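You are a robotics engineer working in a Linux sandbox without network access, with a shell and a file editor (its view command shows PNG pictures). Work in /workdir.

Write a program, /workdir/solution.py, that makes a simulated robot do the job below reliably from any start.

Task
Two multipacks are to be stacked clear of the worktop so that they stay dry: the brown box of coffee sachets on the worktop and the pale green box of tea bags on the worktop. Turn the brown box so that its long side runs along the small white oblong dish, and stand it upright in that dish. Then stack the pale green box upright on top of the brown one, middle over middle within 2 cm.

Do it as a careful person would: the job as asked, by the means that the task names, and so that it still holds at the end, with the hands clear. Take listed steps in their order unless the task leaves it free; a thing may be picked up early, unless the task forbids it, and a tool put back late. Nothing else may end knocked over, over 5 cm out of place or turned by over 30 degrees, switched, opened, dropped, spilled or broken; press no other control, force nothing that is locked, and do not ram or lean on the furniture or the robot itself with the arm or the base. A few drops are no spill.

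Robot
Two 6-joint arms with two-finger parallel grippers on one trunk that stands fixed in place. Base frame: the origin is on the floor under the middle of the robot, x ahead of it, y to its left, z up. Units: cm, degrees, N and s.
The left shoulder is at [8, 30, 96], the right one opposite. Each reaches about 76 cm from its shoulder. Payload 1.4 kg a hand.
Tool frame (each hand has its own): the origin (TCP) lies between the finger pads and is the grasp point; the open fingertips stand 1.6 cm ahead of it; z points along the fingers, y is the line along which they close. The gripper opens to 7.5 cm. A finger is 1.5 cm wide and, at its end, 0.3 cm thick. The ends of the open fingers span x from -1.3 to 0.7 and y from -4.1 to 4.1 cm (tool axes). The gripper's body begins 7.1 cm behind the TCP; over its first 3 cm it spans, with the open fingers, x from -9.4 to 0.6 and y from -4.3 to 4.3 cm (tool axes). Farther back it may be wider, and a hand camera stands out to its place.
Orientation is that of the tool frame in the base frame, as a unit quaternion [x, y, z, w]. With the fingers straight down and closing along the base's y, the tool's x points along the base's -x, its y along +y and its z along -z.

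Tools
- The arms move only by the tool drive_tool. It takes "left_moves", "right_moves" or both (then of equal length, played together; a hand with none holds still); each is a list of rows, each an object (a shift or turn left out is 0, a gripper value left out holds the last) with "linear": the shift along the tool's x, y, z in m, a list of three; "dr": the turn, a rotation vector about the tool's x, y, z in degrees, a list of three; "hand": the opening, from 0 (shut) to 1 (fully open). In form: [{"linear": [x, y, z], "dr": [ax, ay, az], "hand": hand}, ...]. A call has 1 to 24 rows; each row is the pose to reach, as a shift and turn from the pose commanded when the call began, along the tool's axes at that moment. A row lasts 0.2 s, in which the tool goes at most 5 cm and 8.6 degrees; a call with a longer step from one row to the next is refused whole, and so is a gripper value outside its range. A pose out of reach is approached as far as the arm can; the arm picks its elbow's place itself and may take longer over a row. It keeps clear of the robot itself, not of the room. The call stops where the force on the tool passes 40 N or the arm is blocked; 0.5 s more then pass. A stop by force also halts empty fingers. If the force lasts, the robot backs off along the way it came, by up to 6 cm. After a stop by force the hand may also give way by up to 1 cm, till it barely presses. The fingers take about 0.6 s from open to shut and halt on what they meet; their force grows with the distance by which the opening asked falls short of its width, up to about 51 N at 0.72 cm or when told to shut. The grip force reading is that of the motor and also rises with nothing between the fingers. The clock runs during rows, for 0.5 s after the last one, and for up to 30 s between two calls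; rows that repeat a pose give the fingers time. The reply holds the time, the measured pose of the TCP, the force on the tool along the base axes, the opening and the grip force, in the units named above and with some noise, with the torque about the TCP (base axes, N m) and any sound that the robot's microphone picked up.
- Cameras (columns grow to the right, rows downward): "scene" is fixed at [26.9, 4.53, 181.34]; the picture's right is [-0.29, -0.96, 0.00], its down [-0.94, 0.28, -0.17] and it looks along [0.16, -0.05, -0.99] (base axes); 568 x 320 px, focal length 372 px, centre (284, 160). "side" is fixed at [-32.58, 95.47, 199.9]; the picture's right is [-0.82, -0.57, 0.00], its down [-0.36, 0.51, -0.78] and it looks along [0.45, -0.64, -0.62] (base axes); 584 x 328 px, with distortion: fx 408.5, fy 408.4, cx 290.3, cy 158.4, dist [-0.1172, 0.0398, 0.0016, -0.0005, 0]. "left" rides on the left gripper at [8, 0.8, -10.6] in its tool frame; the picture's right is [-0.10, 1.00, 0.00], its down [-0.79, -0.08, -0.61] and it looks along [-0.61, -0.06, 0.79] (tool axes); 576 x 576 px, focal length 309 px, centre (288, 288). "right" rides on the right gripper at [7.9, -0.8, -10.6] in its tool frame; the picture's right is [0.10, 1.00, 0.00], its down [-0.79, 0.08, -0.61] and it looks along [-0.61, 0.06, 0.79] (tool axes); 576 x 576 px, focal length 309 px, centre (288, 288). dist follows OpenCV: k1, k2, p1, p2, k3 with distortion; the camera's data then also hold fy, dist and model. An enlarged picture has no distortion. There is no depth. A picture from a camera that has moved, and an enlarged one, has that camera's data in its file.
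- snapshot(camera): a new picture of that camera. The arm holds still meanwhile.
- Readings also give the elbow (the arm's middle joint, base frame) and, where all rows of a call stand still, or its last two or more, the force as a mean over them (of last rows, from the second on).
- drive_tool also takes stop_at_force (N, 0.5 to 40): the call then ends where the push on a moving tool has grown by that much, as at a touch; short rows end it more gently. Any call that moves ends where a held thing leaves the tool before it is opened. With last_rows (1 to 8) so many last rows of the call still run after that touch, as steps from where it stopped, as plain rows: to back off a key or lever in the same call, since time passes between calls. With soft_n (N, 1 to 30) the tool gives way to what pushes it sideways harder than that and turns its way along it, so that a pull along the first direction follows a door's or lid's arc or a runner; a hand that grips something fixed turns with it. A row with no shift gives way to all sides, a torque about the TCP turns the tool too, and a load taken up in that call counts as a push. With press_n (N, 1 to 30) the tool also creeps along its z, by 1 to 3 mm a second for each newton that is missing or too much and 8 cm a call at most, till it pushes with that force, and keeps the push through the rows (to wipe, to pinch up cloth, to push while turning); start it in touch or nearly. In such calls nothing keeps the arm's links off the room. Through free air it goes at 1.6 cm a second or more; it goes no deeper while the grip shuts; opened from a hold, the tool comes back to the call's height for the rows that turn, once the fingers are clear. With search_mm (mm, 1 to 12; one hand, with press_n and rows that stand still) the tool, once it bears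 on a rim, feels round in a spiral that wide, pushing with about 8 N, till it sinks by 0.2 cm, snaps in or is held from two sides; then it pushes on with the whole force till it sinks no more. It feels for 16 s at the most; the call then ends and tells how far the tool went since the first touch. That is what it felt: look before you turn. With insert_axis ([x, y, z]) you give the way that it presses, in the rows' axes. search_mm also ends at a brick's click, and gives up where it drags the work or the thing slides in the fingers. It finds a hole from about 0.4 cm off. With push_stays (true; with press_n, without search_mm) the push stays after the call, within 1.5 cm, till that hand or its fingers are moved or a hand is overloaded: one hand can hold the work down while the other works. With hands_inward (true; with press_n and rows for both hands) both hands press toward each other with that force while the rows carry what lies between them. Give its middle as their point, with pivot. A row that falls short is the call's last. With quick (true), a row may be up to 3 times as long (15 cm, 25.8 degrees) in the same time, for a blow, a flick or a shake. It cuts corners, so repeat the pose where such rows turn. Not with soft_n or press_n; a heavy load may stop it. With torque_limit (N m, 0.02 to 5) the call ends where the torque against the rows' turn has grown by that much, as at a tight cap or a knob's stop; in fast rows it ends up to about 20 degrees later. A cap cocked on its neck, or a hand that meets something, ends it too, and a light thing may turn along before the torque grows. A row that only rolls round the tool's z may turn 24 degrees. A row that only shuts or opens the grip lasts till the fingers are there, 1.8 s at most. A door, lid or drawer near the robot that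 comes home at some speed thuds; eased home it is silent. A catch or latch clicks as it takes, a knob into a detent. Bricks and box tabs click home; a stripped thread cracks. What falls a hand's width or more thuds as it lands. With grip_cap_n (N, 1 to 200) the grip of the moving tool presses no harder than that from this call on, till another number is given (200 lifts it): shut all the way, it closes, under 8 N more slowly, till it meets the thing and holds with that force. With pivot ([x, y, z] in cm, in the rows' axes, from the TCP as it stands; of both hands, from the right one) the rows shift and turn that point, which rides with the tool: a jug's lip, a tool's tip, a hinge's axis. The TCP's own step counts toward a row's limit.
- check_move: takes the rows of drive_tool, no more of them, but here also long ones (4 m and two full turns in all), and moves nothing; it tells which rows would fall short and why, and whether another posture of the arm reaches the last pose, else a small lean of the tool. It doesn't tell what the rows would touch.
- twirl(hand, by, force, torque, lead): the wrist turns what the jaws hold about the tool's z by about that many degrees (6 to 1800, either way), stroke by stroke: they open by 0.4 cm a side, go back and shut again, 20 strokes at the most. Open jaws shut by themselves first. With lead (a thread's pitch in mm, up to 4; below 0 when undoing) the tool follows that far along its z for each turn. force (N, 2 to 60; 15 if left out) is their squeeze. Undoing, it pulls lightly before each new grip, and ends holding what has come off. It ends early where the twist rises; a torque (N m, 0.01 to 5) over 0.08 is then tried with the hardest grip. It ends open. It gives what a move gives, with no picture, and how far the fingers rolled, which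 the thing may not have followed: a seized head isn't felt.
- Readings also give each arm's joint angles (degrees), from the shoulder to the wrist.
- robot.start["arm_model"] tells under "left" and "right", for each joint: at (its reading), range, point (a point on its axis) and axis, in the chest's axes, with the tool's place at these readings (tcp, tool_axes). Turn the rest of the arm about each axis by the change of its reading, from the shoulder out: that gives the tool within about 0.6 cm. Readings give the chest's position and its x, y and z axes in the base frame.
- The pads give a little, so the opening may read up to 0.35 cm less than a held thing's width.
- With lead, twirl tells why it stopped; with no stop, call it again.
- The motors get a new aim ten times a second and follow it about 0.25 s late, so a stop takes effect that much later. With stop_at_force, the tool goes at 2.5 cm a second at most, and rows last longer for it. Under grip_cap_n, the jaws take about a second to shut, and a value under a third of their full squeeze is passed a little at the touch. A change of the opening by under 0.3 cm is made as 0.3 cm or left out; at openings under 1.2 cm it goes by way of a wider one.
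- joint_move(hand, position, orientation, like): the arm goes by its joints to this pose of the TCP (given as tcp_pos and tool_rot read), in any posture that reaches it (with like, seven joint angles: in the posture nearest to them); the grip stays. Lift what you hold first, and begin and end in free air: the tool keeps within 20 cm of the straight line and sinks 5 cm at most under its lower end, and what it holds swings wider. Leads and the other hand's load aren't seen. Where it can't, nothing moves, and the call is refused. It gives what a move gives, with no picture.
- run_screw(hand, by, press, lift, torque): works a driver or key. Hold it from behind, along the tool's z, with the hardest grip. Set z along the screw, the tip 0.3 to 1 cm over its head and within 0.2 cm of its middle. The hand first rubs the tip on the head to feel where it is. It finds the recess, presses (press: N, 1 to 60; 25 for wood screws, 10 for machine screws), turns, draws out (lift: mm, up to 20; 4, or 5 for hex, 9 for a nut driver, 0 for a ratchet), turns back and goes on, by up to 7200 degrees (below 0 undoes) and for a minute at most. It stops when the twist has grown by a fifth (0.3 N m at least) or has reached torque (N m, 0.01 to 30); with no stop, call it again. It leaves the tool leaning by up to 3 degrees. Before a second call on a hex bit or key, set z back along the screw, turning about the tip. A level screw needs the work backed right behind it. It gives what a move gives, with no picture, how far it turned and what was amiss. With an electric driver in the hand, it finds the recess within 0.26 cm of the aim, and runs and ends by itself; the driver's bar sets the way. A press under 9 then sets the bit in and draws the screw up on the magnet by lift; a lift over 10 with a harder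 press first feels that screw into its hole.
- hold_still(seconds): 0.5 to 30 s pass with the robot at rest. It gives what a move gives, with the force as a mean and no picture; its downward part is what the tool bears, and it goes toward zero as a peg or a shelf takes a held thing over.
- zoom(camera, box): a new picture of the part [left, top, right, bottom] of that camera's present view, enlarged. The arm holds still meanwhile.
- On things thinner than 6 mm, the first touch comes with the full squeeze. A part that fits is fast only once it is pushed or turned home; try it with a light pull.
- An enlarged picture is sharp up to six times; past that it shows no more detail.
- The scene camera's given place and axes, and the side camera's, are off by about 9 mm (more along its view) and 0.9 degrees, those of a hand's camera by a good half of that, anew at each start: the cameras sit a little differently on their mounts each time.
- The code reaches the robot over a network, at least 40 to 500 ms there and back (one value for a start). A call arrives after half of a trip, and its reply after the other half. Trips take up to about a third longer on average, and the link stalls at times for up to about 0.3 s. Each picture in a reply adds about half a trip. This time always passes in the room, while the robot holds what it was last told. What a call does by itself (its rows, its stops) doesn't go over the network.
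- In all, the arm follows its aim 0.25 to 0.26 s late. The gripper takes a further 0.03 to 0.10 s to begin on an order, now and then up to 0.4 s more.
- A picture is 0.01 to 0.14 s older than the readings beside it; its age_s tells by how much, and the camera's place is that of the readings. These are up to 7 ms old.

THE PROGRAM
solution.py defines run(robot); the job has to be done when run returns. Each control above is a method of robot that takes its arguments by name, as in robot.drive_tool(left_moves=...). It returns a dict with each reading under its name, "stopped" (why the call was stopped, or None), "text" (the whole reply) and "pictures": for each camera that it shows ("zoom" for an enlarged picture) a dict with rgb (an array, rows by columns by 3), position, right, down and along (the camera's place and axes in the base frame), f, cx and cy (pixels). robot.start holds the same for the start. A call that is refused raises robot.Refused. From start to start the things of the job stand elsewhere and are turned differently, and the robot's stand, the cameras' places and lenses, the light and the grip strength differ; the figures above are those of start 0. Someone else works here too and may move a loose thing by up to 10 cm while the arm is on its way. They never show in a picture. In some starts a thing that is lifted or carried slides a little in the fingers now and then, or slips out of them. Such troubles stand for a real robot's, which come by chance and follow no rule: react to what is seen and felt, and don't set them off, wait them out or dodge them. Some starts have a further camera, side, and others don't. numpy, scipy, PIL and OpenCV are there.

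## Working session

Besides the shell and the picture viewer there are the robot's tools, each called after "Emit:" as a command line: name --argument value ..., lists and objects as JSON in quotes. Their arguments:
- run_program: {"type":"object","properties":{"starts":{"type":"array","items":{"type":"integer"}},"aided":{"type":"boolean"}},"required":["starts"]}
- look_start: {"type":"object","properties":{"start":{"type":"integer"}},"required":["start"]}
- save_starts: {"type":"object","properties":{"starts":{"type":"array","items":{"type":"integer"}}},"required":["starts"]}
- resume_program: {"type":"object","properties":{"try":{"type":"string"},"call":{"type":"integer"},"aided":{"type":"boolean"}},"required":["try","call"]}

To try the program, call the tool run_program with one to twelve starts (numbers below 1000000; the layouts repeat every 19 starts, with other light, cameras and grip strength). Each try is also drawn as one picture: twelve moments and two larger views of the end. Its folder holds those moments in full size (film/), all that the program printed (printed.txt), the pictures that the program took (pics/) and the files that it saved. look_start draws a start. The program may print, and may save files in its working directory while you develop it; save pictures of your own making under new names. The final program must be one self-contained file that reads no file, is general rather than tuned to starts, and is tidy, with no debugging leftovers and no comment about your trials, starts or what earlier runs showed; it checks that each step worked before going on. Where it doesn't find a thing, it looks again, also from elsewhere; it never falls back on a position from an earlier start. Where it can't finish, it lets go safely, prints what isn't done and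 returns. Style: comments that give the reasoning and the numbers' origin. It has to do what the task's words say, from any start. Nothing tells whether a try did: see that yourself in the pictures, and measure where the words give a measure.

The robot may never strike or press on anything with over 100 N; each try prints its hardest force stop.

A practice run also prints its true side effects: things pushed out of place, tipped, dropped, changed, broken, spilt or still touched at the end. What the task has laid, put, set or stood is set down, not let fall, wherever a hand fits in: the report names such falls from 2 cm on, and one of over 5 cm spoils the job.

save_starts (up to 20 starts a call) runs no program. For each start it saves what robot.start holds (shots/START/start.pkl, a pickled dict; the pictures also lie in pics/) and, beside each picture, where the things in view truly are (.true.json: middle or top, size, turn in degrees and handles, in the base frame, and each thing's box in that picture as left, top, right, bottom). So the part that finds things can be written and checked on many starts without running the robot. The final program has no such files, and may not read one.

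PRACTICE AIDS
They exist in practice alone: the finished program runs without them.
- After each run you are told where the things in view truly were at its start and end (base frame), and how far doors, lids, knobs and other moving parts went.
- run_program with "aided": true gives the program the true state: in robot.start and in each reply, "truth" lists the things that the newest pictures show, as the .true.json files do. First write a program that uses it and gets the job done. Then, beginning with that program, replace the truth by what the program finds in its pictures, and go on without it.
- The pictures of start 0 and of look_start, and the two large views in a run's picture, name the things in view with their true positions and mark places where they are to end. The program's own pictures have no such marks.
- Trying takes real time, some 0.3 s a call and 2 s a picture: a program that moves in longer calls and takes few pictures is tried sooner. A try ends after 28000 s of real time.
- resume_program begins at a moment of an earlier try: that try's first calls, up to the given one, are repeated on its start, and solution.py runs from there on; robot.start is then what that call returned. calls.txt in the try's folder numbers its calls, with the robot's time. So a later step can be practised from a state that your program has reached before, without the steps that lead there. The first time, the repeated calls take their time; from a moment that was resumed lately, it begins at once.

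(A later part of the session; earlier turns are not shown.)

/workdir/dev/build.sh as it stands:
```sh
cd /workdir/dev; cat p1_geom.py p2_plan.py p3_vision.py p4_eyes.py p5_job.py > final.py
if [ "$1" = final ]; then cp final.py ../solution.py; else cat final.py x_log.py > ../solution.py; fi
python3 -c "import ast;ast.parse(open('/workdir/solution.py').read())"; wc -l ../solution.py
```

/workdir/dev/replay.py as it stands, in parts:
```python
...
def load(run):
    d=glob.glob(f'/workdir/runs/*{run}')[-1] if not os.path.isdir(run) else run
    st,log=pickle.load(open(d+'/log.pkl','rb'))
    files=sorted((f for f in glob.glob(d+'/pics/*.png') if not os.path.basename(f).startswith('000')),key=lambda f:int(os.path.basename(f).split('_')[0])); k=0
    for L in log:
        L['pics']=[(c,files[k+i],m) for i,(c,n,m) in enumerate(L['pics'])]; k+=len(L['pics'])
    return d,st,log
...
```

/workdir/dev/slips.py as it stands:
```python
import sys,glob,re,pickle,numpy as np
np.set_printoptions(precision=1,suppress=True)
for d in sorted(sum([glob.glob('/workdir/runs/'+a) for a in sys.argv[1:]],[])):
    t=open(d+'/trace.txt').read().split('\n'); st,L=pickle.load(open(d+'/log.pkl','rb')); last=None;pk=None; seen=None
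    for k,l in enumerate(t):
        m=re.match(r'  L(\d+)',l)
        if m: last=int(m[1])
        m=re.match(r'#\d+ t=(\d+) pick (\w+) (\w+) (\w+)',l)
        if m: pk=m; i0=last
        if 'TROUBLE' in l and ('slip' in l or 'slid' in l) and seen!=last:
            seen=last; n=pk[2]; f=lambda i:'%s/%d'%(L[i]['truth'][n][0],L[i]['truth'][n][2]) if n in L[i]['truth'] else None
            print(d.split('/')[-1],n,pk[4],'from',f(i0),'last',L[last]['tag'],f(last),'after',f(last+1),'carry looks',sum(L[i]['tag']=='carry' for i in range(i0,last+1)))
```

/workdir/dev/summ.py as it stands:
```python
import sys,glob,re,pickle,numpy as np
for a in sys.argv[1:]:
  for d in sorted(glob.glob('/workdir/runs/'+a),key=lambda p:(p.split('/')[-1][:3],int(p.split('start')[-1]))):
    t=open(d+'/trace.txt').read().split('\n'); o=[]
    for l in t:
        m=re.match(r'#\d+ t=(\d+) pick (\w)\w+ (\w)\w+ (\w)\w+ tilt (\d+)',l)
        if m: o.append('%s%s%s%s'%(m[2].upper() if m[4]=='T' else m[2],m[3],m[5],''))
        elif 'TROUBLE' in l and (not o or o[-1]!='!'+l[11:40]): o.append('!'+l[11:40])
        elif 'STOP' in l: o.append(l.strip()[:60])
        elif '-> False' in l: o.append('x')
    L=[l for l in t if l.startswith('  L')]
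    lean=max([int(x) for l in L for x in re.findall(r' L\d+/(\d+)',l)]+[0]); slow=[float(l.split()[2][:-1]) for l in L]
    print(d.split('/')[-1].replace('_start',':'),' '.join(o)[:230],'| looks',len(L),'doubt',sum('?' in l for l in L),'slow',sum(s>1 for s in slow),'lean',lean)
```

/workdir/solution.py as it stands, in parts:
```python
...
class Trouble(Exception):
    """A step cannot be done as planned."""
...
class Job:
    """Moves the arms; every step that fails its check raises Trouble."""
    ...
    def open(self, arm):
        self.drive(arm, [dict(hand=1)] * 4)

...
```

Emit:
run_program --starts '[1013,1014,1015,1016,1017,1018,1019,1020,1021,1022,1023,1024]' --aided false

```text
start 1013: the program ran to its end; ended at 154 s after 135 calls; force stops 0; side effects: none; picture: runs/013_start1013/film.png
truly, at the start (base frame, cm): instant coffee box middle [56.1, -16.7, 87.1], turned -135.0 degrees; lotus tea box middle [57.7, 18.4, 86.5], turned -135.0 degrees; kettle plug middle [56.4, 40.9, 100.0], turned -45.0 degrees; first ring key middle [62.6, -21.6, 80.6], slid to -0.0 (shut 0.0, open 0.2); soap dish middle [40.5, -4.2, 80.8], turned 171.0 degrees; kettle cord middle [66.5, 27.9, 83.9]; kettle switch middle [78.0, -10.5, 84.4], turned to 0.0 degrees (shut 0.0, open 14.0); hob cord middle [43.6, 10.2, 50.6]
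truly, at the end (base frame, cm): instant coffee box middle [40.5, -4.1, 86.9], turned 170.0 degrees; soap dish top [40.5, -4.2, 80.4], turned 171.0 degrees; lotus tea box middle [40.6, -4.3, 99.9], turned 169.0 degrees; kettle plug middle [56.4, 40.9, 100.0], turned -45.0 degrees; soap dish middle [40.5, -4.2, 80.8], turned 171.0 degrees; first ring key middle [62.6, -21.6, 80.6], slid to -0.0 (shut 0.0, open 0.2); kettle cord middle [66.5, 27.9, 83.9]; hob minus key middle [71.1, -30.1, 80.6], slid to -0.0 (shut 0.0, open 0.2)
truly, parts that move: first ring key slides from 0 (shut) to 2 (open) mm: -0 at the start, -0 to -0 on the way, -0 at the end; kettle switch turns from 0 (shut) to 14 (open) degrees: 0 at the start, 0 to 0 on the way, 0 at the end; hob minus key slides from 0 (shut) to 2 (open) mm: -0 at the start, -0 to -0 on the way, -0 at the end; hob power key slides from 0 (shut) to 2 (open) mm: -0 at the start, -0 to -0 on the way, -0 at the end; kettle lid turns from 0 (shut) to 82 (open) degrees: -0 at the start, -0 to -0 on the way, -0 at the end
Done: the brown box stands along the dish and the green box on top of it.
t=153 calls=135

start 1014: the program ran to its end; ended at 202 s after 198 calls; force stops 0; side effects: none; picture: runs/013_start1014/film.png
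truly, at the start (base frame, cm): instant coffee box middle [56.1, -16.7, 87.1], turned -135.0 degrees; soap dish top [40.0, -1.6, 80.4], turned 52.0 degrees; lotus tea box middle [50.8, 9.3, 86.5], turned -135.0 degrees; kettle plug middle [56.4, 40.9, 100.0], turned -45.0 degrees; first ring key middle [62.6, -21.6, 80.6], slid to -0.0 (shut 0.0, open 0.2); kettle cord middle [66.5, 27.9, 83.9]; soap dish middle [40.0, -1.6, 80.8], turned 52.0 degrees; kettle switch middle [78.0, -10.5, 84.4], turned to 0.0 degrees (shut 0.0, open 14.0); hob cord middle [43.6, 10.2, 50.6]
truly, at the end (base frame, cm): instant coffee box middle [40.6, -1.2, 86.9], turned -127.0 degrees; soap dish top [40.0, -1.6, 80.4], turned 52.0 degrees; lotus tea box middle [41.3, -1.8, 99.9], turned -128.0 degrees; kettle plug middle [56.4, 40.9, 100.0], turned -45.0 degrees; soap dish middle [40.0, -1.6, 80.8], turned 52.0 degrees; first ring key middle [62.6, -21.6, 80.6], slid to -0.0 (shut 0.0, open 0.2); hob plug middle [56.4, 40.9, 80.0], turned -45.0 degrees; kettle cord middle [66.5, 27.9, 83.9]; hob minus key middle [71.1, -30.1, 80.6], slid to -0.0 (shut 0.0, open 0.2)
truly, parts that move: first ring key slides from 0 (shut) to 2 (open) mm: -0 at the start, -0 to -0 on the way, -0 at the end; kettle switch turns from 0 (shut) to 14 (open) degrees: 0 at the start, 0 to 0 on the way, 0 at the end; hob minus key slides from 0 (shut) to 2 (open) mm: -0 at the start, -0 to -0 on the way, -0 at the end; kettle lid turns from 0 (shut) to 82 (open) degrees: -0 at the start, -0 to -0 on the way, -0 at the end; hob power key slides from 0 (shut) to 2 (open) mm: -0 at the start, -0 to -0 on the way, -0 at the end
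Done: the brown box stands along the dish and the green box on top of it.
t=201 calls=198

start 1015: the program ran to its end; ended at 128 s after 137 calls; force stops 0; side effects: none; picture: runs/013_start1015/film.png
truly, at the start (base frame, cm): instant coffee box middle [63.2, -16.7, 87.1], turned -135.0 degrees; soap dish top [50.6, -8.4, 80.4], turned -101.0 degrees; lotus tea box middle [54.4, 5.4, 86.5], turned -135.0 degrees; soap dish middle [50.6, -8.4, 80.8], turned -101.0 degrees; hob plug middle [63.5, 40.9, 80.0], turned -45.0 degrees; kettle plug middle [63.5, 40.9, 100.0], turned -45.0 degrees; first ring key middle [69.7, -21.6, 80.6], slid to -0.0 (shut 0.0, open 0.2); kettle cord middle [73.5, 27.9, 83.9]; hob minus key middle [78.1, -30.1, 80.6], slid to -0.0 (shut 0.0, open 0.2); hob power key middle [82.4, -34.3, 80.6], slid to -0.0 (shut 0.0, open 0.2); hob cord middle [50.6, 10.2, 50.6]
truly, at the end (base frame, cm): instant coffee box middle [50.6, -7.8, 86.9], turned -101.0 degrees; soap dish top [50.6, -8.4, 80.4], turned -101.0 degrees; lotus tea box middle [51.3, -8.4, 99.9], turned -131.0 degrees; kettle plug middle [63.5, 40.9, 100.0], turned -45.0 degrees; soap dish middle [50.6, -8.4, 80.8], turned -101.0 degrees; hob plug middle [63.5, 40.9, 80.0], turned -45.0 degrees; first ring key middle [69.7, -21.6, 80.6], slid to -0.0 (shut 0.0, open 0.2); kettle cord middle [73.5, 27.9, 83.9]
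truly, parts that move: first ring key slides from 0 (shut) to 2 (open) mm: -0 at the start, -0 to -0 on the way, -0 at the end; hob minus key slides from 0 (shut) to 2 (open) mm: -0 at the start, -0 to -0 on the way, -0 at the end; hob power key slides from 0 (shut) to 2 (open) mm: -0 at the start, -0 to -0 on the way, -0 at the end; kettle switch turns from 0 (shut) to 14 (open) degrees: 0 at the start, 0 to 0 on the way, 0 at the end; kettle lid turns from 0 (shut) to 82 (open) degrees: -0 at the start, -0 to -0 on the way, -0 at the end; hob plus key slides from 0 (shut) to 2 (open) mm: -0 at the start, -0 to -0 on the way, -0 at the end
Done: the brown box stands along the dish and the green box on top of it.
t=128 calls=137

start 1016: the program ran to its end; ended at 285 s after 224 calls; force stops 0; side effects: none; picture: runs/013_start1016/film.png
truly, at the start (base frame, cm): instant coffee box middle [59.7, -6.1, 87.1], turned -135.0 degrees; soap dish top [48.6, 3.7, 80.4], turned 89.0 degrees; lotus tea box middle [58.6, 14.6, 86.5], turned -135.0 degrees; soap dish middle [48.6, 3.7, 80.8], turned 89.0 degrees; hob plug middle [60.0, 51.5, 80.0], turned -45.0 degrees; kettle plug middle [60.0, 51.5, 100.0], turned -45.0 degrees; kettle cord middle [70.0, 38.5, 83.9]; first ring key middle [66.1, -11.0, 80.6], slid to -0.0 (shut 0.0, open 0.2); hob minus key middle [74.6, -19.4, 80.6], slid to -0.0 (shut 0.0, open 0.2); hob cord middle [47.1, 20.8, 50.6]; hob power key middle [78.8, -23.7, 80.6], slid to -0.0 (shut 0.0, open 0.2)
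truly, at the end (base frame, cm): instant coffee box middle [48.6, 3.9, 86.9], turned -92.0 degrees; soap dish top [48.7, 3.7, 80.4], turned 89.0 degrees; lotus tea box middle [48.9, 3.9, 99.9], turned 86.0 degrees; soap dish middle [48.7, 3.7, 80.8], turned 89.0 degrees; kettle plug middle [60.0, 51.5, 100.0], turned -45.0 degrees; first ring key middle [66.1, -11.0, 80.6], slid to -0.0 (shut 0.0, open 0.2); kettle cord middle [70.0, 38.5, 83.9]; hob plug middle [60.0, 51.5, 80.0], turned -45.0 degrees
truly, parts that move: first ring key slides from 0 (shut) to 2 (open) mm: -0 at the start, -0 to -0 on the way, -0 at the end; hob minus key slides from 0 (shut) to 2 (open) mm: -0 at the start, -0 to -0 on the way, -0 at the end; hob power key slides from 0 (shut) to 2 (open) mm: -0 at the start, -0 to -0 on the way, -0 at the end; kettle switch turns from 0 (shut) to 14 (open) degrees: 0 at the start, 0 to 0 on the way, 0 at the end; kettle lid turns from 0 (shut) to 82 (open) degrees: -0 at the start, -0 to -0 on the way, -0 at the end; hob plus key slides from 0 (shut) to 2 (open) mm: -0 at the start, -0 to -0 on the way, -0 at the end
Starting over: the green box is not seen.
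Done: the brown box stands along the dish and the green box on top of it.
t=283 calls=224

start 1017: the program ran to its end; ended at 124 s after 130 calls; force stops 0; side effects: none; picture: runs/013_start1017/film.png
truly, at the start (base frame, cm): instant coffee box middle [56.1, -9.6, 87.1], turned -135.0 degrees; soap dish top [36.9, -3.0, 80.4], turned -121.0 degrees; lotus tea box middle [61.0, 18.8, 86.5], turned -135.0 degrees; hob plug middle [56.4, 47.9, 80.0], turned -45.0 degrees; kettle plug middle [56.4, 47.9, 100.0], turned -45.0 degrees; kettle cord middle [66.5, 35.0, 83.9]; soap dish middle [36.9, -3.0, 80.8], turned -121.0 degrees; first ring key middle [62.6, -14.5, 80.6], slid to -0.0 (shut 0.0, open 0.2); hob cord middle [43.6, 17.2, 50.6]
truly, at the end (base frame, cm): instant coffee box middle [37.3, -2.3, 86.9], turned -122.0 degrees; soap dish top [36.9, -3.0, 80.4], turned -121.0 degrees; lotus tea box middle [37.9, -2.8, 99.9], turned -121.0 degrees; kettle plug middle [56.4, 47.9, 100.0], turned -45.0 degrees; soap dish middle [36.9, -3.0, 80.8], turned -121.0 degrees; first ring key middle [62.6, -14.5, 80.6], slid to -0.0 (shut 0.0, open 0.2); kettle cord middle [66.5, 35.0, 83.9]; hob plug middle [56.4, 47.9, 80.0], turned -45.0 degrees; hob minus key middle [71.1, -23.0, 80.6], slid to -0.0 (shut 0.0, open 0.2)
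truly, parts that move: first ring key slides from 0 (shut) to 2 (open) mm: -0 at the start, -0 to -0 on the way, -0 at the end; hob minus key slides from 0 (shut) to 2 (open) mm: -0 at the start, -0 to -0 on the way, -0 at the end; hob power key slides from 0 (shut) to 2 (open) mm: -0 at the start, -0 to -0 on the way, -0 at the end; kettle switch turns from 0 (shut) to 14 (open) degrees: 0 at the start, 0 to 0 on the way, 0 at the end; kettle lid turns from 0 (shut) to 82 (open) degrees: -0 at the start, -0 to -0 on the way, -0 at the end
Done: the brown box stands along the dish and the green box on top of it.
t=124 calls=130

start 1018: the program ran to its end; ended at 148 s after 130 calls; force stops 0; side effects: none; picture: runs/013_start1018/film.png
truly, at the start (base frame, cm): instant coffee box middle [56.1, -9.6, 87.1], turned -135.0 degrees; soap dish top [39.0, -3.8, 80.4], turned 21.0 degrees; lotus tea box middle [54.9, 20.4, 86.5], turned -135.0 degrees; hob plug middle [56.4, 47.9, 80.0], turned -45.0 degrees; kettle plug middle [56.4, 47.9, 100.0], turned -45.0 degrees; kettle cord middle [66.5, 35.0, 83.9]; soap dish middle [39.0, -3.8, 80.8], turned 21.0 degrees; hob minus key middle [71.1, -23.0, 80.6], slid to -0.0 (shut 0.0, open 0.2); hob cord middle [43.6, 17.2, 50.6]
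truly, at the end (base frame, cm): instant coffee box middle [39.4, -3.7, 86.9], turned -160.0 degrees; soap dish top [39.0, -3.8, 80.4], turned 21.0 degrees; lotus tea box middle [39.7, -3.7, 99.9], turned -160.0 degrees; kettle plug middle [56.4, 47.9, 100.0], turned -45.0 degrees; soap dish middle [39.0, -3.8, 80.8], turned 21.0 degrees; first ring key middle [62.6, -14.5, 80.6], slid to -0.0 (shut 0.0, open 0.2); kettle cord middle [66.5, 35.0, 83.9]; hob plug middle [56.4, 47.9, 80.0], turned -45.0 degrees; hob minus key middle [71.1, -23.0, 80.6], slid to -0.0 (shut 0.0, open 0.2)
truly, parts that move: hob minus key slides from 0 (shut) to 2 (open) mm: -0 at the start, -0 to -0 on the way, -0 at the end; first ring key slides from 0 (shut) to 2 (open) mm: -0 at the start, -0 to -0 on the way, -0 at the end; kettle lid turns from 0 (shut) to 82 (open) degrees: -0 at the start, -0 to -0 on the way, -0 at the end; kettle switch turns from 0 (shut) to 14 (open) degrees: 0 at the start, 0 to 0 on the way, 0 at the end; hob power key slides from 0 (shut) to 2 (open) mm: -0 at the start, -0 to -0 on the way, -0 at the end; hob plus key slides from 0 (shut) to 2 (open) mm: -0 at the start, -0 to -0 on the way, -0 at the end
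Done: the brown box stands along the dish and the green box on top of it.
t=147 calls=130

start 1019: the program ran to its end; ended at 166 s after 194 calls; force stops 0; side effects: none; picture: runs/013_start1019/film.png
truly, at the start (base frame, cm): instant coffee box middle [52.6, -13.2, 87.1], turned -135.0 degrees; soap dish top [39.4, -0.4, 80.4], turned -114.0 degrees; lotus tea box middle [47.0, 11.7, 86.5], turned -135.0 degrees; hob plug middle [52.9, 44.4, 80.0], turned -45.0 degrees; kettle plug middle [52.9, 44.4, 100.0], turned -45.0 degrees; kettle cord middle [62.9, 31.4, 83.9]; first ring key middle [59.0, -18.0, 80.6], slid to -0.0 (shut 0.0, open 0.2); hob minus key middle [67.5, -26.5, 80.6], slid to -0.0 (shut 0.0, open 0.2); soap dish middle [39.4, -0.4, 80.8], turned -114.0 degrees; hob cord middle [40.0, 13.7, 50.6]; kettle switch middle [74.4, -6.9, 84.4], turned to 0.0 degrees (shut 0.0, open 14.0); kettle base middle [75.8, 4.1, 81.7], turned -97.0 degrees
truly, at the end (base frame, cm): instant coffee box middle [39.8, 0.0, 86.9], turned -115.0 degrees; soap dish top [39.4, -0.4, 80.4], turned -114.0 degrees; lotus tea box middle [39.9, 0.1, 99.9], turned -100.0 degrees; kettle plug middle [52.9, 44.4, 100.0], turned -45.0 degrees; soap dish middle [39.4, -0.4, 80.8], turned -114.0 degrees; kettle cord middle [62.9, 31.4, 83.9]; first ring key middle [59.0, -18.0, 80.6], slid to -0.0 (shut 0.0, open 0.2); hob minus key middle [67.5, -26.5, 80.6], slid to -0.0 (shut 0.0, open 0.2); kettle lid middle [75.8, 3.6, 103.9], turned to -0.0 degrees (shut 0.0, open 82.0); hob power key middle [71.8, -30.8, 80.6], slid to -0.0 (shut 0.0, open 0.2)
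truly, parts that move: first ring key slides from 0 (shut) to 2 (open) mm: -0 at the start, -0 to -0 on the way, -0 at the end; hob minus key slides from 0 (shut) to 2 (open) mm: -0 at the start, -0 to -0 on the way, -0 at the end; kettle switch turns from 0 (shut) to 14 (open) degrees: 0 at the start, 0 to 0 on the way, 0 at the end; hob power key slides from 0 (shut) to 2 (open) mm: -0 at the start, -0 to -0 on the way, -0 at the end; kettle lid turns from 0 (shut) to 82 (open) degrees: -0 at the start, -0 to -0 on the way, -0 at the end
Done: the brown box stands along the dish and the green box on top of it.
t=166 calls=194

start 1020: the program ran to its end; ended at 148 s after 147 calls; force stops 0; side effects: none; picture: runs/013_start1020/film.png
truly, at the start (base frame, cm): instant coffee box middle [59.7, -13.2, 87.1], turned -135.0 degrees; soap dish top [45.0, 2.2, 80.4], turned 70.0 degrees; lotus tea box middle [61.2, 5.3, 86.5], turned -135.0 degrees; hob plug middle [60.0, 44.4, 80.0], turned -45.0 degrees; kettle plug middle [60.0, 44.4, 100.0], turned -45.0 degrees; soap dish middle [45.0, 2.2, 80.8], turned 70.0 degrees; first ring key middle [66.1, -18.0, 80.6], slid to -0.0 (shut 0.0, open 0.2); kettle cord middle [70.0, 31.4, 83.9]; hob minus key middle [74.6, -26.5, 80.6], slid to -0.0 (shut 0.0, open 0.2); hob power key middle [78.8, -30.8, 80.6], slid to -0.0 (shut 0.0, open 0.2); hob cord middle [47.1, 13.7, 50.6]
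truly, at the end (base frame, cm): instant coffee box middle [45.3, 2.5, 86.9], turned -111.0 degrees; soap dish top [45.1, 2.2, 80.4], turned 70.0 degrees; lotus tea box middle [45.6, 2.6, 99.9], turned -112.0 degrees; kettle plug middle [60.0, 44.4, 100.0], turned -45.0 degrees; soap dish middle [45.1, 2.2, 80.8], turned 70.0 degrees; first ring key middle [66.1, -18.0, 80.6], slid to -0.0 (shut 0.0, open 0.2); hob plug middle [60.0, 44.4, 80.0], turned -45.0 degrees; kettle cord middle [70.0, 31.4, 83.9]
truly, parts that move: first ring key slides from 0 (shut) to 2 (open) mm: -0 at the start, -0 to -0 on the way, -0 at the end; hob minus key slides from 0 (shut) to 2 (open) mm: -0 at the start, -0 to -0 on the way, -0 at the end; hob power key slides from 0 (shut) to 2 (open) mm: -0 at the start, -0 to -0 on the way, -0 at the end; kettle switch turns from 0 (shut) to 14 (open) degrees: 0 at the start, 0 to 0 on the way, 0 at the end; kettle lid turns from 0 (shut) to 82 (open) degrees: -0 at the start, -0 to -0 on the way, -0 at the end
Done: the brown box stands along the dish and the green box on top of it.
t=147 calls=147

start 1021: the program ran to its end; ended at 278 s after 211 calls; force stops 0; side effects: none; picture: runs/013_start1021/film.png
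truly, at the start (base frame, cm): instant coffee box middle [59.7, -13.2, 87.1], turned -135.0 degrees; soap dish top [49.5, 0.8, 80.4], turned 102.0 degrees; lotus tea box middle [59.1, 14.8, 86.5], turned -135.0 degrees; kettle plug middle [60.0, 44.4, 100.0], turned -45.0 degrees; first ring key middle [66.1, -18.0, 80.6], slid to -0.0 (shut 0.0, open 0.2); kettle cord middle [70.0, 31.4, 83.9]; soap dish middle [49.5, 0.8, 80.8], turned 102.0 degrees; hob minus key middle [74.6, -26.5, 80.6], slid to -0.0 (shut 0.0, open 0.2); hob power key middle [78.8, -30.8, 80.6], slid to -0.0 (shut 0.0, open 0.2); hob cord middle [47.1, 13.7, 50.6]; hob plus key middle [83.1, -35.0, 80.6], slid to -0.0 (shut 0.0, open 0.2)
truly, at the end (base frame, cm): instant coffee box middle [49.5, 1.0, 86.9], turned -78.0 degrees; soap dish top [49.5, 0.9, 80.4], turned 102.0 degrees; lotus tea box middle [49.7, 1.0, 99.9], turned 102.0 degrees; kettle plug middle [60.0, 44.4, 100.0], turned -45.0 degrees; soap dish middle [49.5, 0.9, 80.8], turned 102.0 degrees; first ring key middle [66.1, -18.0, 80.6], slid to -0.0 (shut 0.0, open 0.2); hob plug middle [60.0, 44.4, 80.0], turned -45.0 degrees; kettle cord middle [70.0, 31.4, 83.9]
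truly, parts that move: first ring key slides from 0 (shut) to 2 (open) mm: -0 at the start, -0 to -0 on the way, -0 at the end; hob minus key slides from 0 (shut) to 2 (open) mm: -0 at the start, -0 to -0 on the way, -0 at the end; hob power key slides from 0 (shut) to 2 (open) mm: -0 at the start, -0 to -0 on the way, -0 at the end; hob plus key slides from 0 (shut) to 2 (open) mm: -0 at the start, -0 to -0 on the way, -0 at the end; kettle lid turns from 0 (shut) to 82 (open) degrees: -0 at the start, -0 to -0 on the way, -0 at the end; kettle switch turns from 0 (shut) to 14 (open) degrees: 0 at the start, 0 to 0 on the way, 0 at the end
Done: the brown box stands along the dish and the green box on top of it.
t=276 calls=211

start 1022: the program ran to its end; ended at 159 s after 147 calls; force stops 0; side effects: none; picture: runs/013_start1022/film.png
truly, at the start (base frame, cm): instant coffee box middle [59.7, -13.2, 87.1], turned -135.0 degrees; soap dish top [43.4, -1.6, 80.4], turned 46.0 degrees; lotus tea box middle [61.7, 5.9, 86.5], turned -135.0 degrees; hob plug middle [60.0, 44.4, 80.0], turned -45.0 degrees; kettle plug middle [60.0, 44.4, 100.0], turned -45.0 degrees; soap dish middle [43.4, -1.6, 80.8], turned 46.0 degrees; first ring key middle [66.1, -18.0, 80.6], slid to -0.0 (shut 0.0, open 0.2); kettle cord middle [70.0, 31.4, 83.9]; hob cord middle [47.1, 13.7, 50.6]
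truly, at the end (base frame, cm): instant coffee box middle [43.8, -1.3, 86.9], turned -136.0 degrees; soap dish top [43.4, -1.5, 80.4], turned 46.0 degrees; lotus tea box middle [44.4, -1.2, 99.9], turned -137.0 degrees; kettle plug middle [60.0, 44.4, 100.0], turned -45.0 degrees; soap dish middle [43.4, -1.5, 80.8], turned 46.0 degrees; first ring key middle [66.1, -18.0, 80.6], slid to -0.0 (shut 0.0, open 0.2); hob plug middle [60.0, 44.4, 80.0], turned -45.0 degrees; kettle cord middle [70.0, 31.4, 83.9]
truly, parts that move: first ring key slides from 0 (shut) to 2 (open) mm: -0 at the start, -0 to -0 on the way, -0 at the end; kettle lid turns from 0 (shut) to 82 (open) degrees: -0 at the start, -0 to -0 on the way, -0 at the end; hob minus key slides from 0 (shut) to 2 (open) mm: -0 at the start, -0 to -0 on the way, -0 at the end; hob power key slides from 0 (shut) to 2 (open) mm: -0 at the start, -0 to -0 on the way, -0 at the end; kettle switch turns from 0 (shut) to 14 (open) degrees: 0 at the start, 0 to 0 on the way, 0 at the end; hob plus key slides from 0 (shut) to 2 (open) mm: -0 at the start, -0 to -0 on the way, -0 at the end; first grease filter flap turns from 0 (shut) to 75 (open) degrees: 0.2 at the start, 0.2 to 0.2 on the way, 0.2 at the end
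Done: the brown box stands along the dish and the green box on top of it.
t=158 calls=147

start 1023: the program ran to its end; ended at 206 s after 203 calls; force stops 0; side effects: none; picture: runs/013_start1023/film.png
truly, at the start (base frame, cm): instant coffee box middle [56.1, -16.7, 87.1], turned -135.0 degrees; soap dish top [40.0, -13.4, 80.4], turned 40.0 degrees; lotus tea box middle [46.0, -2.3, 86.5], turned -135.0 degrees; soap dish middle [40.0, -13.4, 80.8], turned 40.0 degrees; kettle plug middle [56.4, 40.9, 100.0], turned -45.0 degrees; first ring key middle [62.6, -21.6, 80.6], slid to -0.0 (shut 0.0, open 0.2); kettle cord middle [66.5, 27.9, 83.9]; kettle switch middle [78.0, -10.5, 84.4], turned to 0.0 degrees (shut 0.0, open 14.0); hob cord middle [43.6, 10.2, 50.6]
truly, at the end (base frame, cm): instant coffee box middle [40.4, -13.0, 86.9], turned -141.0 degrees; soap dish top [40.0, -13.4, 80.4], turned 40.0 degrees; lotus tea box middle [40.9, -13.4, 99.9], turned -144.0 degrees; kettle plug middle [56.4, 40.9, 100.0], turned -45.0 degrees; soap dish middle [40.0, -13.4, 80.8], turned 40.0 degrees; hob plug middle [56.4, 40.9, 80.0], turned -45.0 degrees; first ring key middle [62.6, -21.6, 80.6], slid to -0.0 (shut 0.0, open 0.2); kettle cord middle [66.5, 27.9, 83.9]; hob minus key middle [71.1, -30.1, 80.6], slid to -0.0 (shut 0.0, open 0.2)
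truly, parts that move: first ring key slides from 0 (shut) to 2 (open) mm: -0 at the start, -0 to -0 on the way, -0 at the end; kettle switch turns from 0 (shut) to 14 (open) degrees: 0 at the start, 0 to 0 on the way, 0 at the end; hob minus key slides from 0 (shut) to 2 (open) mm: -0 at the start, -0 to -0 on the way, -0 at the end; kettle lid turns from 0 (shut) to 82 (open) degrees: -0 at the start, -0 to -0 on the way, -0 at the end
Done: the brown box stands along the dish and the green box on top of it.
t=205 calls=203

start 1024: the program ran to its end; ended at 136 s after 128 calls; force stops 0; side effects: none; picture: runs/013_start1024/film.png
truly, at the start (base frame, cm): instant coffee box middle [63.2, -16.7, 87.1], turned -135.0 degrees; soap dish top [51.6, -8.6, 80.4], turned -169.0 degrees; lotus tea box middle [56.7, 9.3, 86.5], turned -135.0 degrees; soap dish middle [51.6, -8.6, 80.8], turned -169.0 degrees; hob plug middle [63.5, 40.9, 80.0], turned -45.0 degrees; kettle plug middle [63.5, 40.9, 100.0], turned -45.0 degrees; first ring key middle [69.7, -21.6, 80.6], slid to -0.0 (shut 0.0, open 0.2); kettle cord middle [73.5, 27.9, 83.9]; hob minus key middle [78.1, -30.1, 80.6], slid to -0.0 (shut 0.0, open 0.2); hob power key middle [82.4, -34.3, 80.6], slid to -0.0 (shut 0.0, open 0.2); hob cord middle [50.6, 10.2, 50.6]
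truly, at the end (base frame, cm): instant coffee box middle [52.0, -8.5, 86.9], turned -169.0 degrees; soap dish top [51.6, -8.6, 80.4], turned -169.0 degrees; lotus tea box middle [52.4, -8.5, 99.9], turned -169.0 degrees; kettle plug middle [63.5, 40.9, 100.0], turned -45.0 degrees; soap dish middle [51.6, -8.6, 80.8], turned -169.0 degrees; hob plug middle [63.5, 40.9, 80.0], turned -45.0 degrees; first ring key middle [69.7, -21.6, 80.6], slid to -0.0 (shut 0.0, open 0.2); kettle cord middle [73.5, 27.9, 83.9]
truly, parts that move: first ring key slides from 0 (shut) to 2 (open) mm: -0 at the start, -0 to -0 on the way, -0 at the end; hob minus key slides from 0 (shut) to 2 (open) mm: -0 at the start, -0 to -0 on the way, -0 at the end; hob power key slides from 0 (shut) to 2 (open) mm: -0 at the start, -0 to -0 on the way, -0 at the end; kettle lid turns from 0 (shut) to 82 (open) degrees: -0 at the start, -0 to -0 on the way, -0 at the end; kettle switch turns from 0 (shut) to 14 (open) degrees: 0 at the start, 0 to 0 on the way, 0 at the end; hob plus key slides from 0 (shut) to 2 (open) mm: -0 at the start, -0 to -0 on the way, -0 at the end
Done: the brown box stands along the dish and the green box on top of it.
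t=136 calls=128
```

```bash
cd /workdir/dev; python3 summ.py '013*' '012*' | cut -c1-170; python3 slips.py '00[789]*' '010*' '012*' 2>&1 | tail -20; grep -n -B9 -A3 TROUBLE ../runs/013_start1016/trace.txt | cut -c1-140
```

```text
013:1013 Br50 Gl50 | looks 32 doubt 0 slow 1 lean 0
013:1014 gr55 Br50 Gr50 | looks 45 doubt 3 slow 1 lean 0
013:1015 Br50 Gr45 | looks 32 doubt 0 slow 1 lean 0
013:1016 gl55 Br50 Gl55 !the green box is not seen Gl75 | looks 52 doubt 3 slow 1 lean 0
013:1017 Br50 Gr80 | looks 31 doubt 2 slow 1 lean 0
013:1018 Br50 Gr70 | looks 31 doubt 1 slow 1 lean 0
013:1019 gr55 Br50 Gl60 | looks 44 doubt 1 slow 1 lean 0
013:1020 Br50 Gr55 | looks 34 doubt 3 slow 1 lean 0
013:1021 gl60 Br75 Gl60 | looks 44 doubt 3 slow 1 lean 0
013:1022 Br50 Gr60 | looks 33 doubt 0 slow 1 lean 0
013:1023 gr50 Br50 Gr40 | looks 45 doubt 0 slow 1 lean 0
013:1024 Br50 Gr55 | looks 30 doubt 0 slow 1 lean 0
012:44 gr60 !the green box has been moved Br50 Gl50 | looks 37 doubt 0 slow 2 lean 4
012:45 gr55 !the brown box has been moved Br50 Gr55 | looks 48 doubt 6 slow 3 lean 3
012:46 Br50 Gr60 !the green box has been moved Gr45 | looks 34 doubt 0 slow 2 lean 3
012:47 gl55 Br50 !the green box has been moved Br70 Gl75 x | looks 50 doubt 2 slow 3 lean 2
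012:48 Br50 !the brown box has been moved Br50 Gl55 | looks 39 doubt 0 slow 2 lean 2
012:49 Br50 !the brown box has been moved Br50 Gl50 | looks 35 doubt 1 slow 2 lean 2
012:50 gr50 Br50 Gr45 | looks 43 doubt 8 slow 4 lean 2
012:51 Br50 !the brown box has been moved Br50 Gr60 | looks 35 doubt 4 slow 2 lean 2
012:52 gl60 !the dish has been moved Br70 Gl60 | looks 47 doubt 7 slow 3 lean 2
012:53 Br50 !the brown box has been moved Br50 Gr60 | looks 38 doubt 2 slow 2 lean 5
012:54 Br50 !the dish has been moved gr20 Gr40 !the green box has slid in the Gr40 | looks 60 doubt 2 slow 1 lean 2
012:55 Br50 !the brown box has been moved Br50 Gr55 | looks 33 doubt 0 slow 2 lean 3
009_start27 green True from [54.6  5.2 86.5]/0 last carry [54.5  5.3 90.2]/0 after [60.2  4.6 86.5]/0 carry looks 1
009_start29 brown True from [56.1 -9.6 87.1]/0 last carry [ 55.1 -10.7  87.3]/0 after [ 55.1 -10.8  87.1]/0 carry looks 1
010_start35 brown True from [ 56.1 -16.7  87.1]/0 last carry [ 56.9 -16.9  87.2]/0 after [ 56.7 -17.   88.8]/0 carry looks 1
010_start40 green True from [44.6  8.2 86.5]/0 last carry [44.4  8.2 90.1]/1 after [44.3  5.2 86.5]/0 carry looks 1
010_start42 green False from [57.1 10.3 86.5]/0 last carry [56.6 10.4 87.3]/0 after [57.3 10.7 86.5]/0 carry looks 1
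010_start42 green True from [57.4 10.3 86.5]/0 last carry [57.6 10.4 89.9]/1 after [58.4  9.  86.5]/0 carry looks 1
010_start42 green True from [58.4  9.  86.5]/0 last carry [58.5  9.3 89.8]/1 after [58.9  7.9 86.5]/0 carry looks 1
012_start54 green True from [46.  -2.3 86.5]/0 last carry [46.3 -2.7 86.5]/1 after [45.8 -3.  87.4]/2 carry looks 1
112-  L29 #133 0.3s b:lr2.8  g:lr2.3  d:lr0.9 
113-     #134 l go 3.0/1 miss [-0.  -0.1  0.1]/0.6 w7.50 m53
114-  L30 #135 0.1s b:l0.6   g:l1.5   d:l0.4  
115-     #136 l go 2.4/0 miss [-0.  -0.2  0.1]/0.5 w7.50 m54
116-  L31 #137 0.1s b:l0.6   g:l1.1   d:l0.4  
117-     #138 l go 2.5/1 miss [0.1 0.1 0.1]/0.4 w7.50 m56
118-  L32 #139 0.1s b:l0.4   g:l1.1   d:l0.4  
119-     #140 l go 2.6/1 miss [ 0.1  0.  -0.1]/0.1 w7.50 m56
120-  L33 #141 0.5s b:?0.1   g:?0.5   d:l0.3  
121:   TROUBLE the green box is not seen
122-#141 t=185 back_off
123-     #142 l go 10.0/0 miss [ 0.5 -0.3 -0.3]/0.8 w7.50 m53
124-#142 t=190 survey
```

```bash
cd /workdir/dev; cat > x_fail.py <<'EOF'

# ---- development only: make the job impossible in one of three ways
_mode={}
_init=Job.__init__
def _init2(s,robot):
    _init(s,robot); x=[t for t in robot.start['truth'] if t['name']=='lotus tea box'][0]['centre']
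    _mode['m']={57.7:'held',50.8:'blind',54.4:'heldgreen'}.get(round(float(x[0]),1),'held'); print('MODE',_mode['m'])
Job.__init__=_init2
_set_down=Job.set_down
def _set_down2(s,plan):
    if _mode['m']=='held' or _mode['m']=='heldgreen' and plan['name']=='green': raise Trouble('forced')
    return _set_down(s,plan)
Job.set_down=_set_down2
_cm=colour_maps
def colour_maps(rgb):
    m=_cm(rgb)
    if _mode.get('m')=='blind': m['dish']=m['dish']*0
    return m
EOF
sh build.sh; cat x_fail.py >> ../solution.py; python3 - <<'EOF'
import pickle
st,L=pickle.load(open('/workdir/runs/012_start44/log.pkl','rb'))
print([t for t in st['truth'] if t['name']=='lotus tea box'])
EOF
```

```text
1674 ../solution.py
[{'name': 'lotus tea box', 'centre': [57.7, 18.4, 86.5], 'size': [7.5, 4.5, 13.0], 'yaw': -135.0, 'tilt': 0, 'foot_top_z': [80.0, 93.0]}]
```

Emit:
run_program --starts '[63,64,65]' --aided true

```text
start 63: the program ran to its end; ended at 167 s after 173 calls; force stops 0; side effects: none; picture: runs/014_start63/film.png
truly, at the start (base frame, cm): instant coffee box middle [56.1, -16.7, 87.1], turned -135.0 degrees; soap dish top [40.5, -4.2, 80.4], turned 171.0 degrees; lotus tea box middle [57.7, 18.4, 86.5], turned -135.0 degrees; kettle plug middle [56.4, 40.9, 100.0], turned -45.0 degrees; first ring key middle [62.6, -21.6, 80.6], slid to -0.0 (shut 0.0, open 0.2); soap dish middle [40.5, -4.2, 80.8], turned 171.0 degrees; kettle cord middle [66.5, 27.9, 83.9]; hob minus key middle [71.1, -30.1, 80.6], slid to -0.0 (shut 0.0, open 0.2); hob cord middle [43.6, 10.2, 50.6]; kettle switch middle [78.0, -10.5, 84.4], turned to 0.0 degrees (shut 0.0, open 14.0)
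truly, at the end (base frame, cm): instant coffee box middle [57.2, -16.8, 87.1], turned 170.0 degrees; soap dish top [40.5, -4.2, 80.4], turned 171.0 degrees; lotus tea box middle [57.7, 18.4, 86.5], turned -135.0 degrees; kettle plug middle [56.4, 40.9, 100.0], turned -45.0 degrees; soap dish middle [40.5, -4.2, 80.8], turned 171.0 degrees; first ring key middle [62.6, -21.6, 80.6], slid to -0.0 (shut 0.0, open 0.2); hob plug middle [56.4, 40.9, 80.0], turned -45.0 degrees; kettle cord middle [66.5, 27.9, 83.9]; hob minus key middle [71.1, -30.1, 80.6], slid to -0.0 (shut 0.0, open 0.2)
truly, parts that move: first ring key slides from 0 (shut) to 2 (open) mm: -0 at the start, -0 to -0 on the way, -0 at the end; hob minus key slides from 0 (shut) to 2 (open) mm: -0 at the start, -0 to -0 on the way, -0 at the end; kettle switch turns from 0 (shut) to 14 (open) degrees: 0 at the start, 0 to 0 on the way, 0 at the end; hob power key slides from 0 (shut) to 2 (open) mm: -0 at the start, -0 to -0 on the way, -0 at the end; kettle lid turns from 0 (shut) to 82 (open) degrees: -0 at the start, -0 to -0 on the way, -0 at the end; hob plus key slides from 0 (shut) to 2 (open) mm: -0 at the start, -0 to -0 on the way, -0 at the end; second ring key slides from 0 (shut) to 2 (open) mm: -0 at the start, -0 to -0 on the way, -0 at the end
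MODE held
Starting over: forced.
Starting over: forced.
Starting over: forced.
Starting over: forced.
Starting over: forced.
Starting over: forced.
Starting over: forced.
Starting over: forced.
Starting over: forced.
Starting over: forced.
Starting over: forced.
Starting over: forced.
Starting over: forced.
Starting over: forced.
Not done: the brown box is not seen standing along the dish; the green box is not seen standing on the brown one.
t=166 calls=173

start 64: the program ran to its end; ended at 420 s after 375 calls; force stops 0; side effects: none; picture: runs/014_start64/film.png
truly, at the start (base frame, cm): instant coffee box middle [56.1, -16.7, 87.1], turned -135.0 degrees; soap dish top [40.0, -1.6, 80.4], turned 52.0 degrees; lotus tea box middle [50.8, 9.3, 86.5], turned -135.0 degrees; hob plug middle [56.4, 40.9, 80.0], turned -45.0 degrees; kettle plug middle [56.4, 40.9, 100.0], turned -45.0 degrees; first ring key middle [62.6, -21.6, 80.6], slid to -0.0 (shut 0.0, open 0.2); kettle cord middle [66.5, 27.9, 83.9]; soap dish middle [40.0, -1.6, 80.8], turned 52.0 degrees; hob minus key middle [71.1, -30.1, 80.6], slid to -0.0 (shut 0.0, open 0.2); hob power key middle [75.3, -34.3, 80.6], slid to -0.0 (shut 0.0, open 0.2); hob cord middle [43.6, 10.2, 50.6]; kettle switch middle [78.0, -10.5, 84.4], turned to 0.0 degrees (shut 0.0, open 14.0)
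truly, at the end (base frame, cm): instant coffee box middle [56.1, -16.7, 87.1], turned -135.0 degrees; soap dish top [40.0, -1.6, 80.4], turned 52.0 degrees; lotus tea box middle [50.8, 9.3, 86.5], turned -135.0 degrees; kettle plug middle [56.4, 40.9, 100.0], turned -45.0 degrees; soap dish middle [40.0, -1.6, 80.8], turned 52.0 degrees; hob plug middle [56.4, 40.9, 80.0], turned -45.0 degrees; first ring key middle [62.6, -21.6, 80.6], slid to -0.0 (shut 0.0, open 0.2); kettle cord middle [66.5, 27.9, 83.9]; hob minus key middle [71.1, -30.1, 80.6], slid to -0.0 (shut 0.0, open 0.2)
truly, parts that move: first ring key slides from 0 (shut) to 2 (open) mm: -0 at the start, -0 to -0 on the way, -0 at the end; hob minus key slides from 0 (shut) to 2 (open) mm: -0 at the start, -0 to -0 on the way, -0 at the end; hob power key slides from 0 (shut) to 2 (open) mm: -0 at the start, -0 to -0 on the way, -0 at the end; kettle switch turns from 0 (shut) to 14 (open) degrees: 0 at the start, 0 to 0 on the way, 0 at the end
MODE blind
Starting over: not found standing: the dish.
Starting over: not found standing: the dish.
Starting over: not found standing: the dish.
Starting over: not found standing: the dish.
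Starting over: not found standing: the dish.
Starting over: not found standing: the dish.
Starting over: not found standing: the dish.
Starting over: not found standing: the dish.
Starting over: not found standing: the dish.
Starting over: not found standing: the dish.
Starting over: not found standing: the dish.
Starting over: not found standing: the dish.
Starting over: not found standing: the dish.
Starting over: not found standing: the dish.
Not done: the brown box is not seen standing along the dish; the green box is not seen standing on the brown one.
t=418 calls=375

start 65: the program ran to its end; ended at 394 s after 261 calls; force stops 0; side effects: none; picture: runs/014_start65/film.png
truly, at the start (base frame, cm): instant coffee box middle [63.2, -16.7, 87.1], turned -135.0 degrees; soap dish top [50.6, -8.4, 80.4], turned -101.0 degrees; lotus tea box middle [54.4, 5.4, 86.5], turned -135.0 degrees; soap dish middle [50.6, -8.4, 80.8], turned -101.0 degrees; hob plug middle [63.5, 40.9, 80.0], turned -45.0 degrees; first ring key middle [69.7, -21.6, 80.6], slid to -0.0 (shut 0.0, open 0.2); kettle cord middle [73.5, 27.9, 83.9]; hob cord middle [50.6, 10.2, 50.6]
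truly, at the end (base frame, cm): instant coffee box middle [50.7, -8.2, 86.9], turned -101.0 degrees; soap dish top [50.6, -8.4, 80.4], turned -101.0 degrees; lotus tea box middle [64.1, -16.8, 87.1], turned -143.0 degrees; kettle plug middle [63.5, 40.9, 100.0], turned -45.0 degrees; soap dish middle [50.6, -8.4, 80.8], turned -101.0 degrees; hob plug middle [63.5, 40.9, 80.0], turned -45.0 degrees; first ring key middle [69.7, -21.6, 80.6], slid to -0.0 (shut 0.0, open 0.2); kettle cord middle [73.5, 27.9, 83.9]
truly, parts that move: first ring key slides from 0 (shut) to 2 (open) mm: -0 at the start, -0 to -0 on the way, -0 at the end; hob minus key slides from 0 (shut) to 2 (open) mm: -0 at the start, -0 to -0 on the way, -0 at the end; kettle switch turns from 0 (shut) to 14 (open) degrees: 0 at the start, 0 to 0 on the way, 0 at the end; kettle lid turns from 0 (shut) to 82 (open) degrees: -0 at the start, -0 to -0 on the way, -0 at the end; hob power key slides from 0 (shut) to 2 (open) mm: -0 at the start, -0 to -0 on the way, -0 at the end; first grease filter flap turns from 0 (shut) to 75 (open) degrees: 0.2 at the start, 0.2 to 0.2 on the way, 0.2 at the end; hob plus key slides from 0 (shut) to 2 (open) mm: -0 at the start, -0 to -0 on the way, -0 at the end
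MODE heldgreen
Starting over: forced.
Starting over: forced.
Starting over: forced.
Starting over: forced.
Starting over: forced.
Starting over: forced.
Starting over: forced.
Starting over: forced.
Starting over: forced.
Starting over: forced.
Starting over: forced.
Starting over: forced.
Starting over: forced.
Not done: the green box is not seen standing on the brown one.
t=391 calls=261
```

```bash
cd /workdir/dev; sh build.sh final; python3 lint.py ../solution.py | grep -c "^long"; grep -n -i "environ\|pickle\|open(\|truth\|debug\|trial\|start [0-9]\|TODO\|practice" ../solution.py; grep -n "print(" ../solution.py; sed -n 1,42p ../solution.py; md5sum ../solution.py
```

```text
1614 ../solution.py
0
1349:    def open(self, arm):
1517:        self.open(arm)
1567:                    self.open(arm)
804:def compare_print(face, chosen, greys):
835:            part, pattern, greys = compare_print(face, 2 * np.flatnonzero(seen), greys)
881:def match_print(view, name, T, others):
892:        part, pattern, greys = compare_print(face, seen, lookup(grey, pixels[seen]))
911:    parts = [*match_outline(view, name, T, others, reach), *match_print(view, name, T, others)]
1583:                print(f"Starting over: {trouble}.")
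1610:            print("Done: the brown box stands along the dish and the green box on top of it.")
1614:    print(f"Not done: {'; '.join(undone)}." if undone else "Done.")
"""Stand the brown box along the white dish, then stack the green box on top of it.

The program repeats one round until the stack is seen to stand:

1. Survey. Models of the three things are fitted to the pictures of both hands and of the fixed
   camera. The same fit tells how far the hands are from where the motors read them.
2. Plan. An arm, a grip and a way are chosen that keep clear of the things and of the joints'
   stops. A box that no single grip can take to its place is first turned where it stands.
3. Move. One hand closes in, grips, carries and sets down in short steps with a look after each,
   while the other hand's camera watches from the side.

Whatever goes wrong on the way (a slip, a thing that was moved, a poor view) ends the round, and
the next one starts from what is then seen.
"""
import itertools
from contextlib import suppress

import cv2
import numpy as np
from scipy.spatial import ConvexHull
from scipy.spatial.transform import Rotation

# Lengths are in cm and angles in degrees. A pose is a 4 x 4 matrix in the base frame.
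# A thing's pose has its origin in the middle of its foot, x along its long side, z up.
# The sizes (length, width, height) belong to these products; their places are always measured.
SIZE = {"brown": np.array([7.5, 4.5, 13.0]),
        "green": np.array([7.5, 4.5, 13.0]),
        "dish": np.array([11.0, 8.0, 1.6])}
TITLE = {"brown": "the brown box", "green": "the green box", "dish": "the dish"}
SUPPORT = {"brown": "dish", "green": "brown"}
BOX_HEIGHT = 13.0
DISH_FLOOR = 0.4        # the dish's floor over the worktop
WORKTOP = 80.0          # nominal height; each thing's own foot is measured
CEILING = 137.0         # 7 cm under the wall cupboards
OPEN = 7.5              # the jaws' full opening
UP = np.array([0.0, 0.0, 1.0])


class Trouble(Exception):
    """A step cannot be done as planned."""


9385569ff6e990f3e2ef806aa6c6ed14  ../solution.py
```

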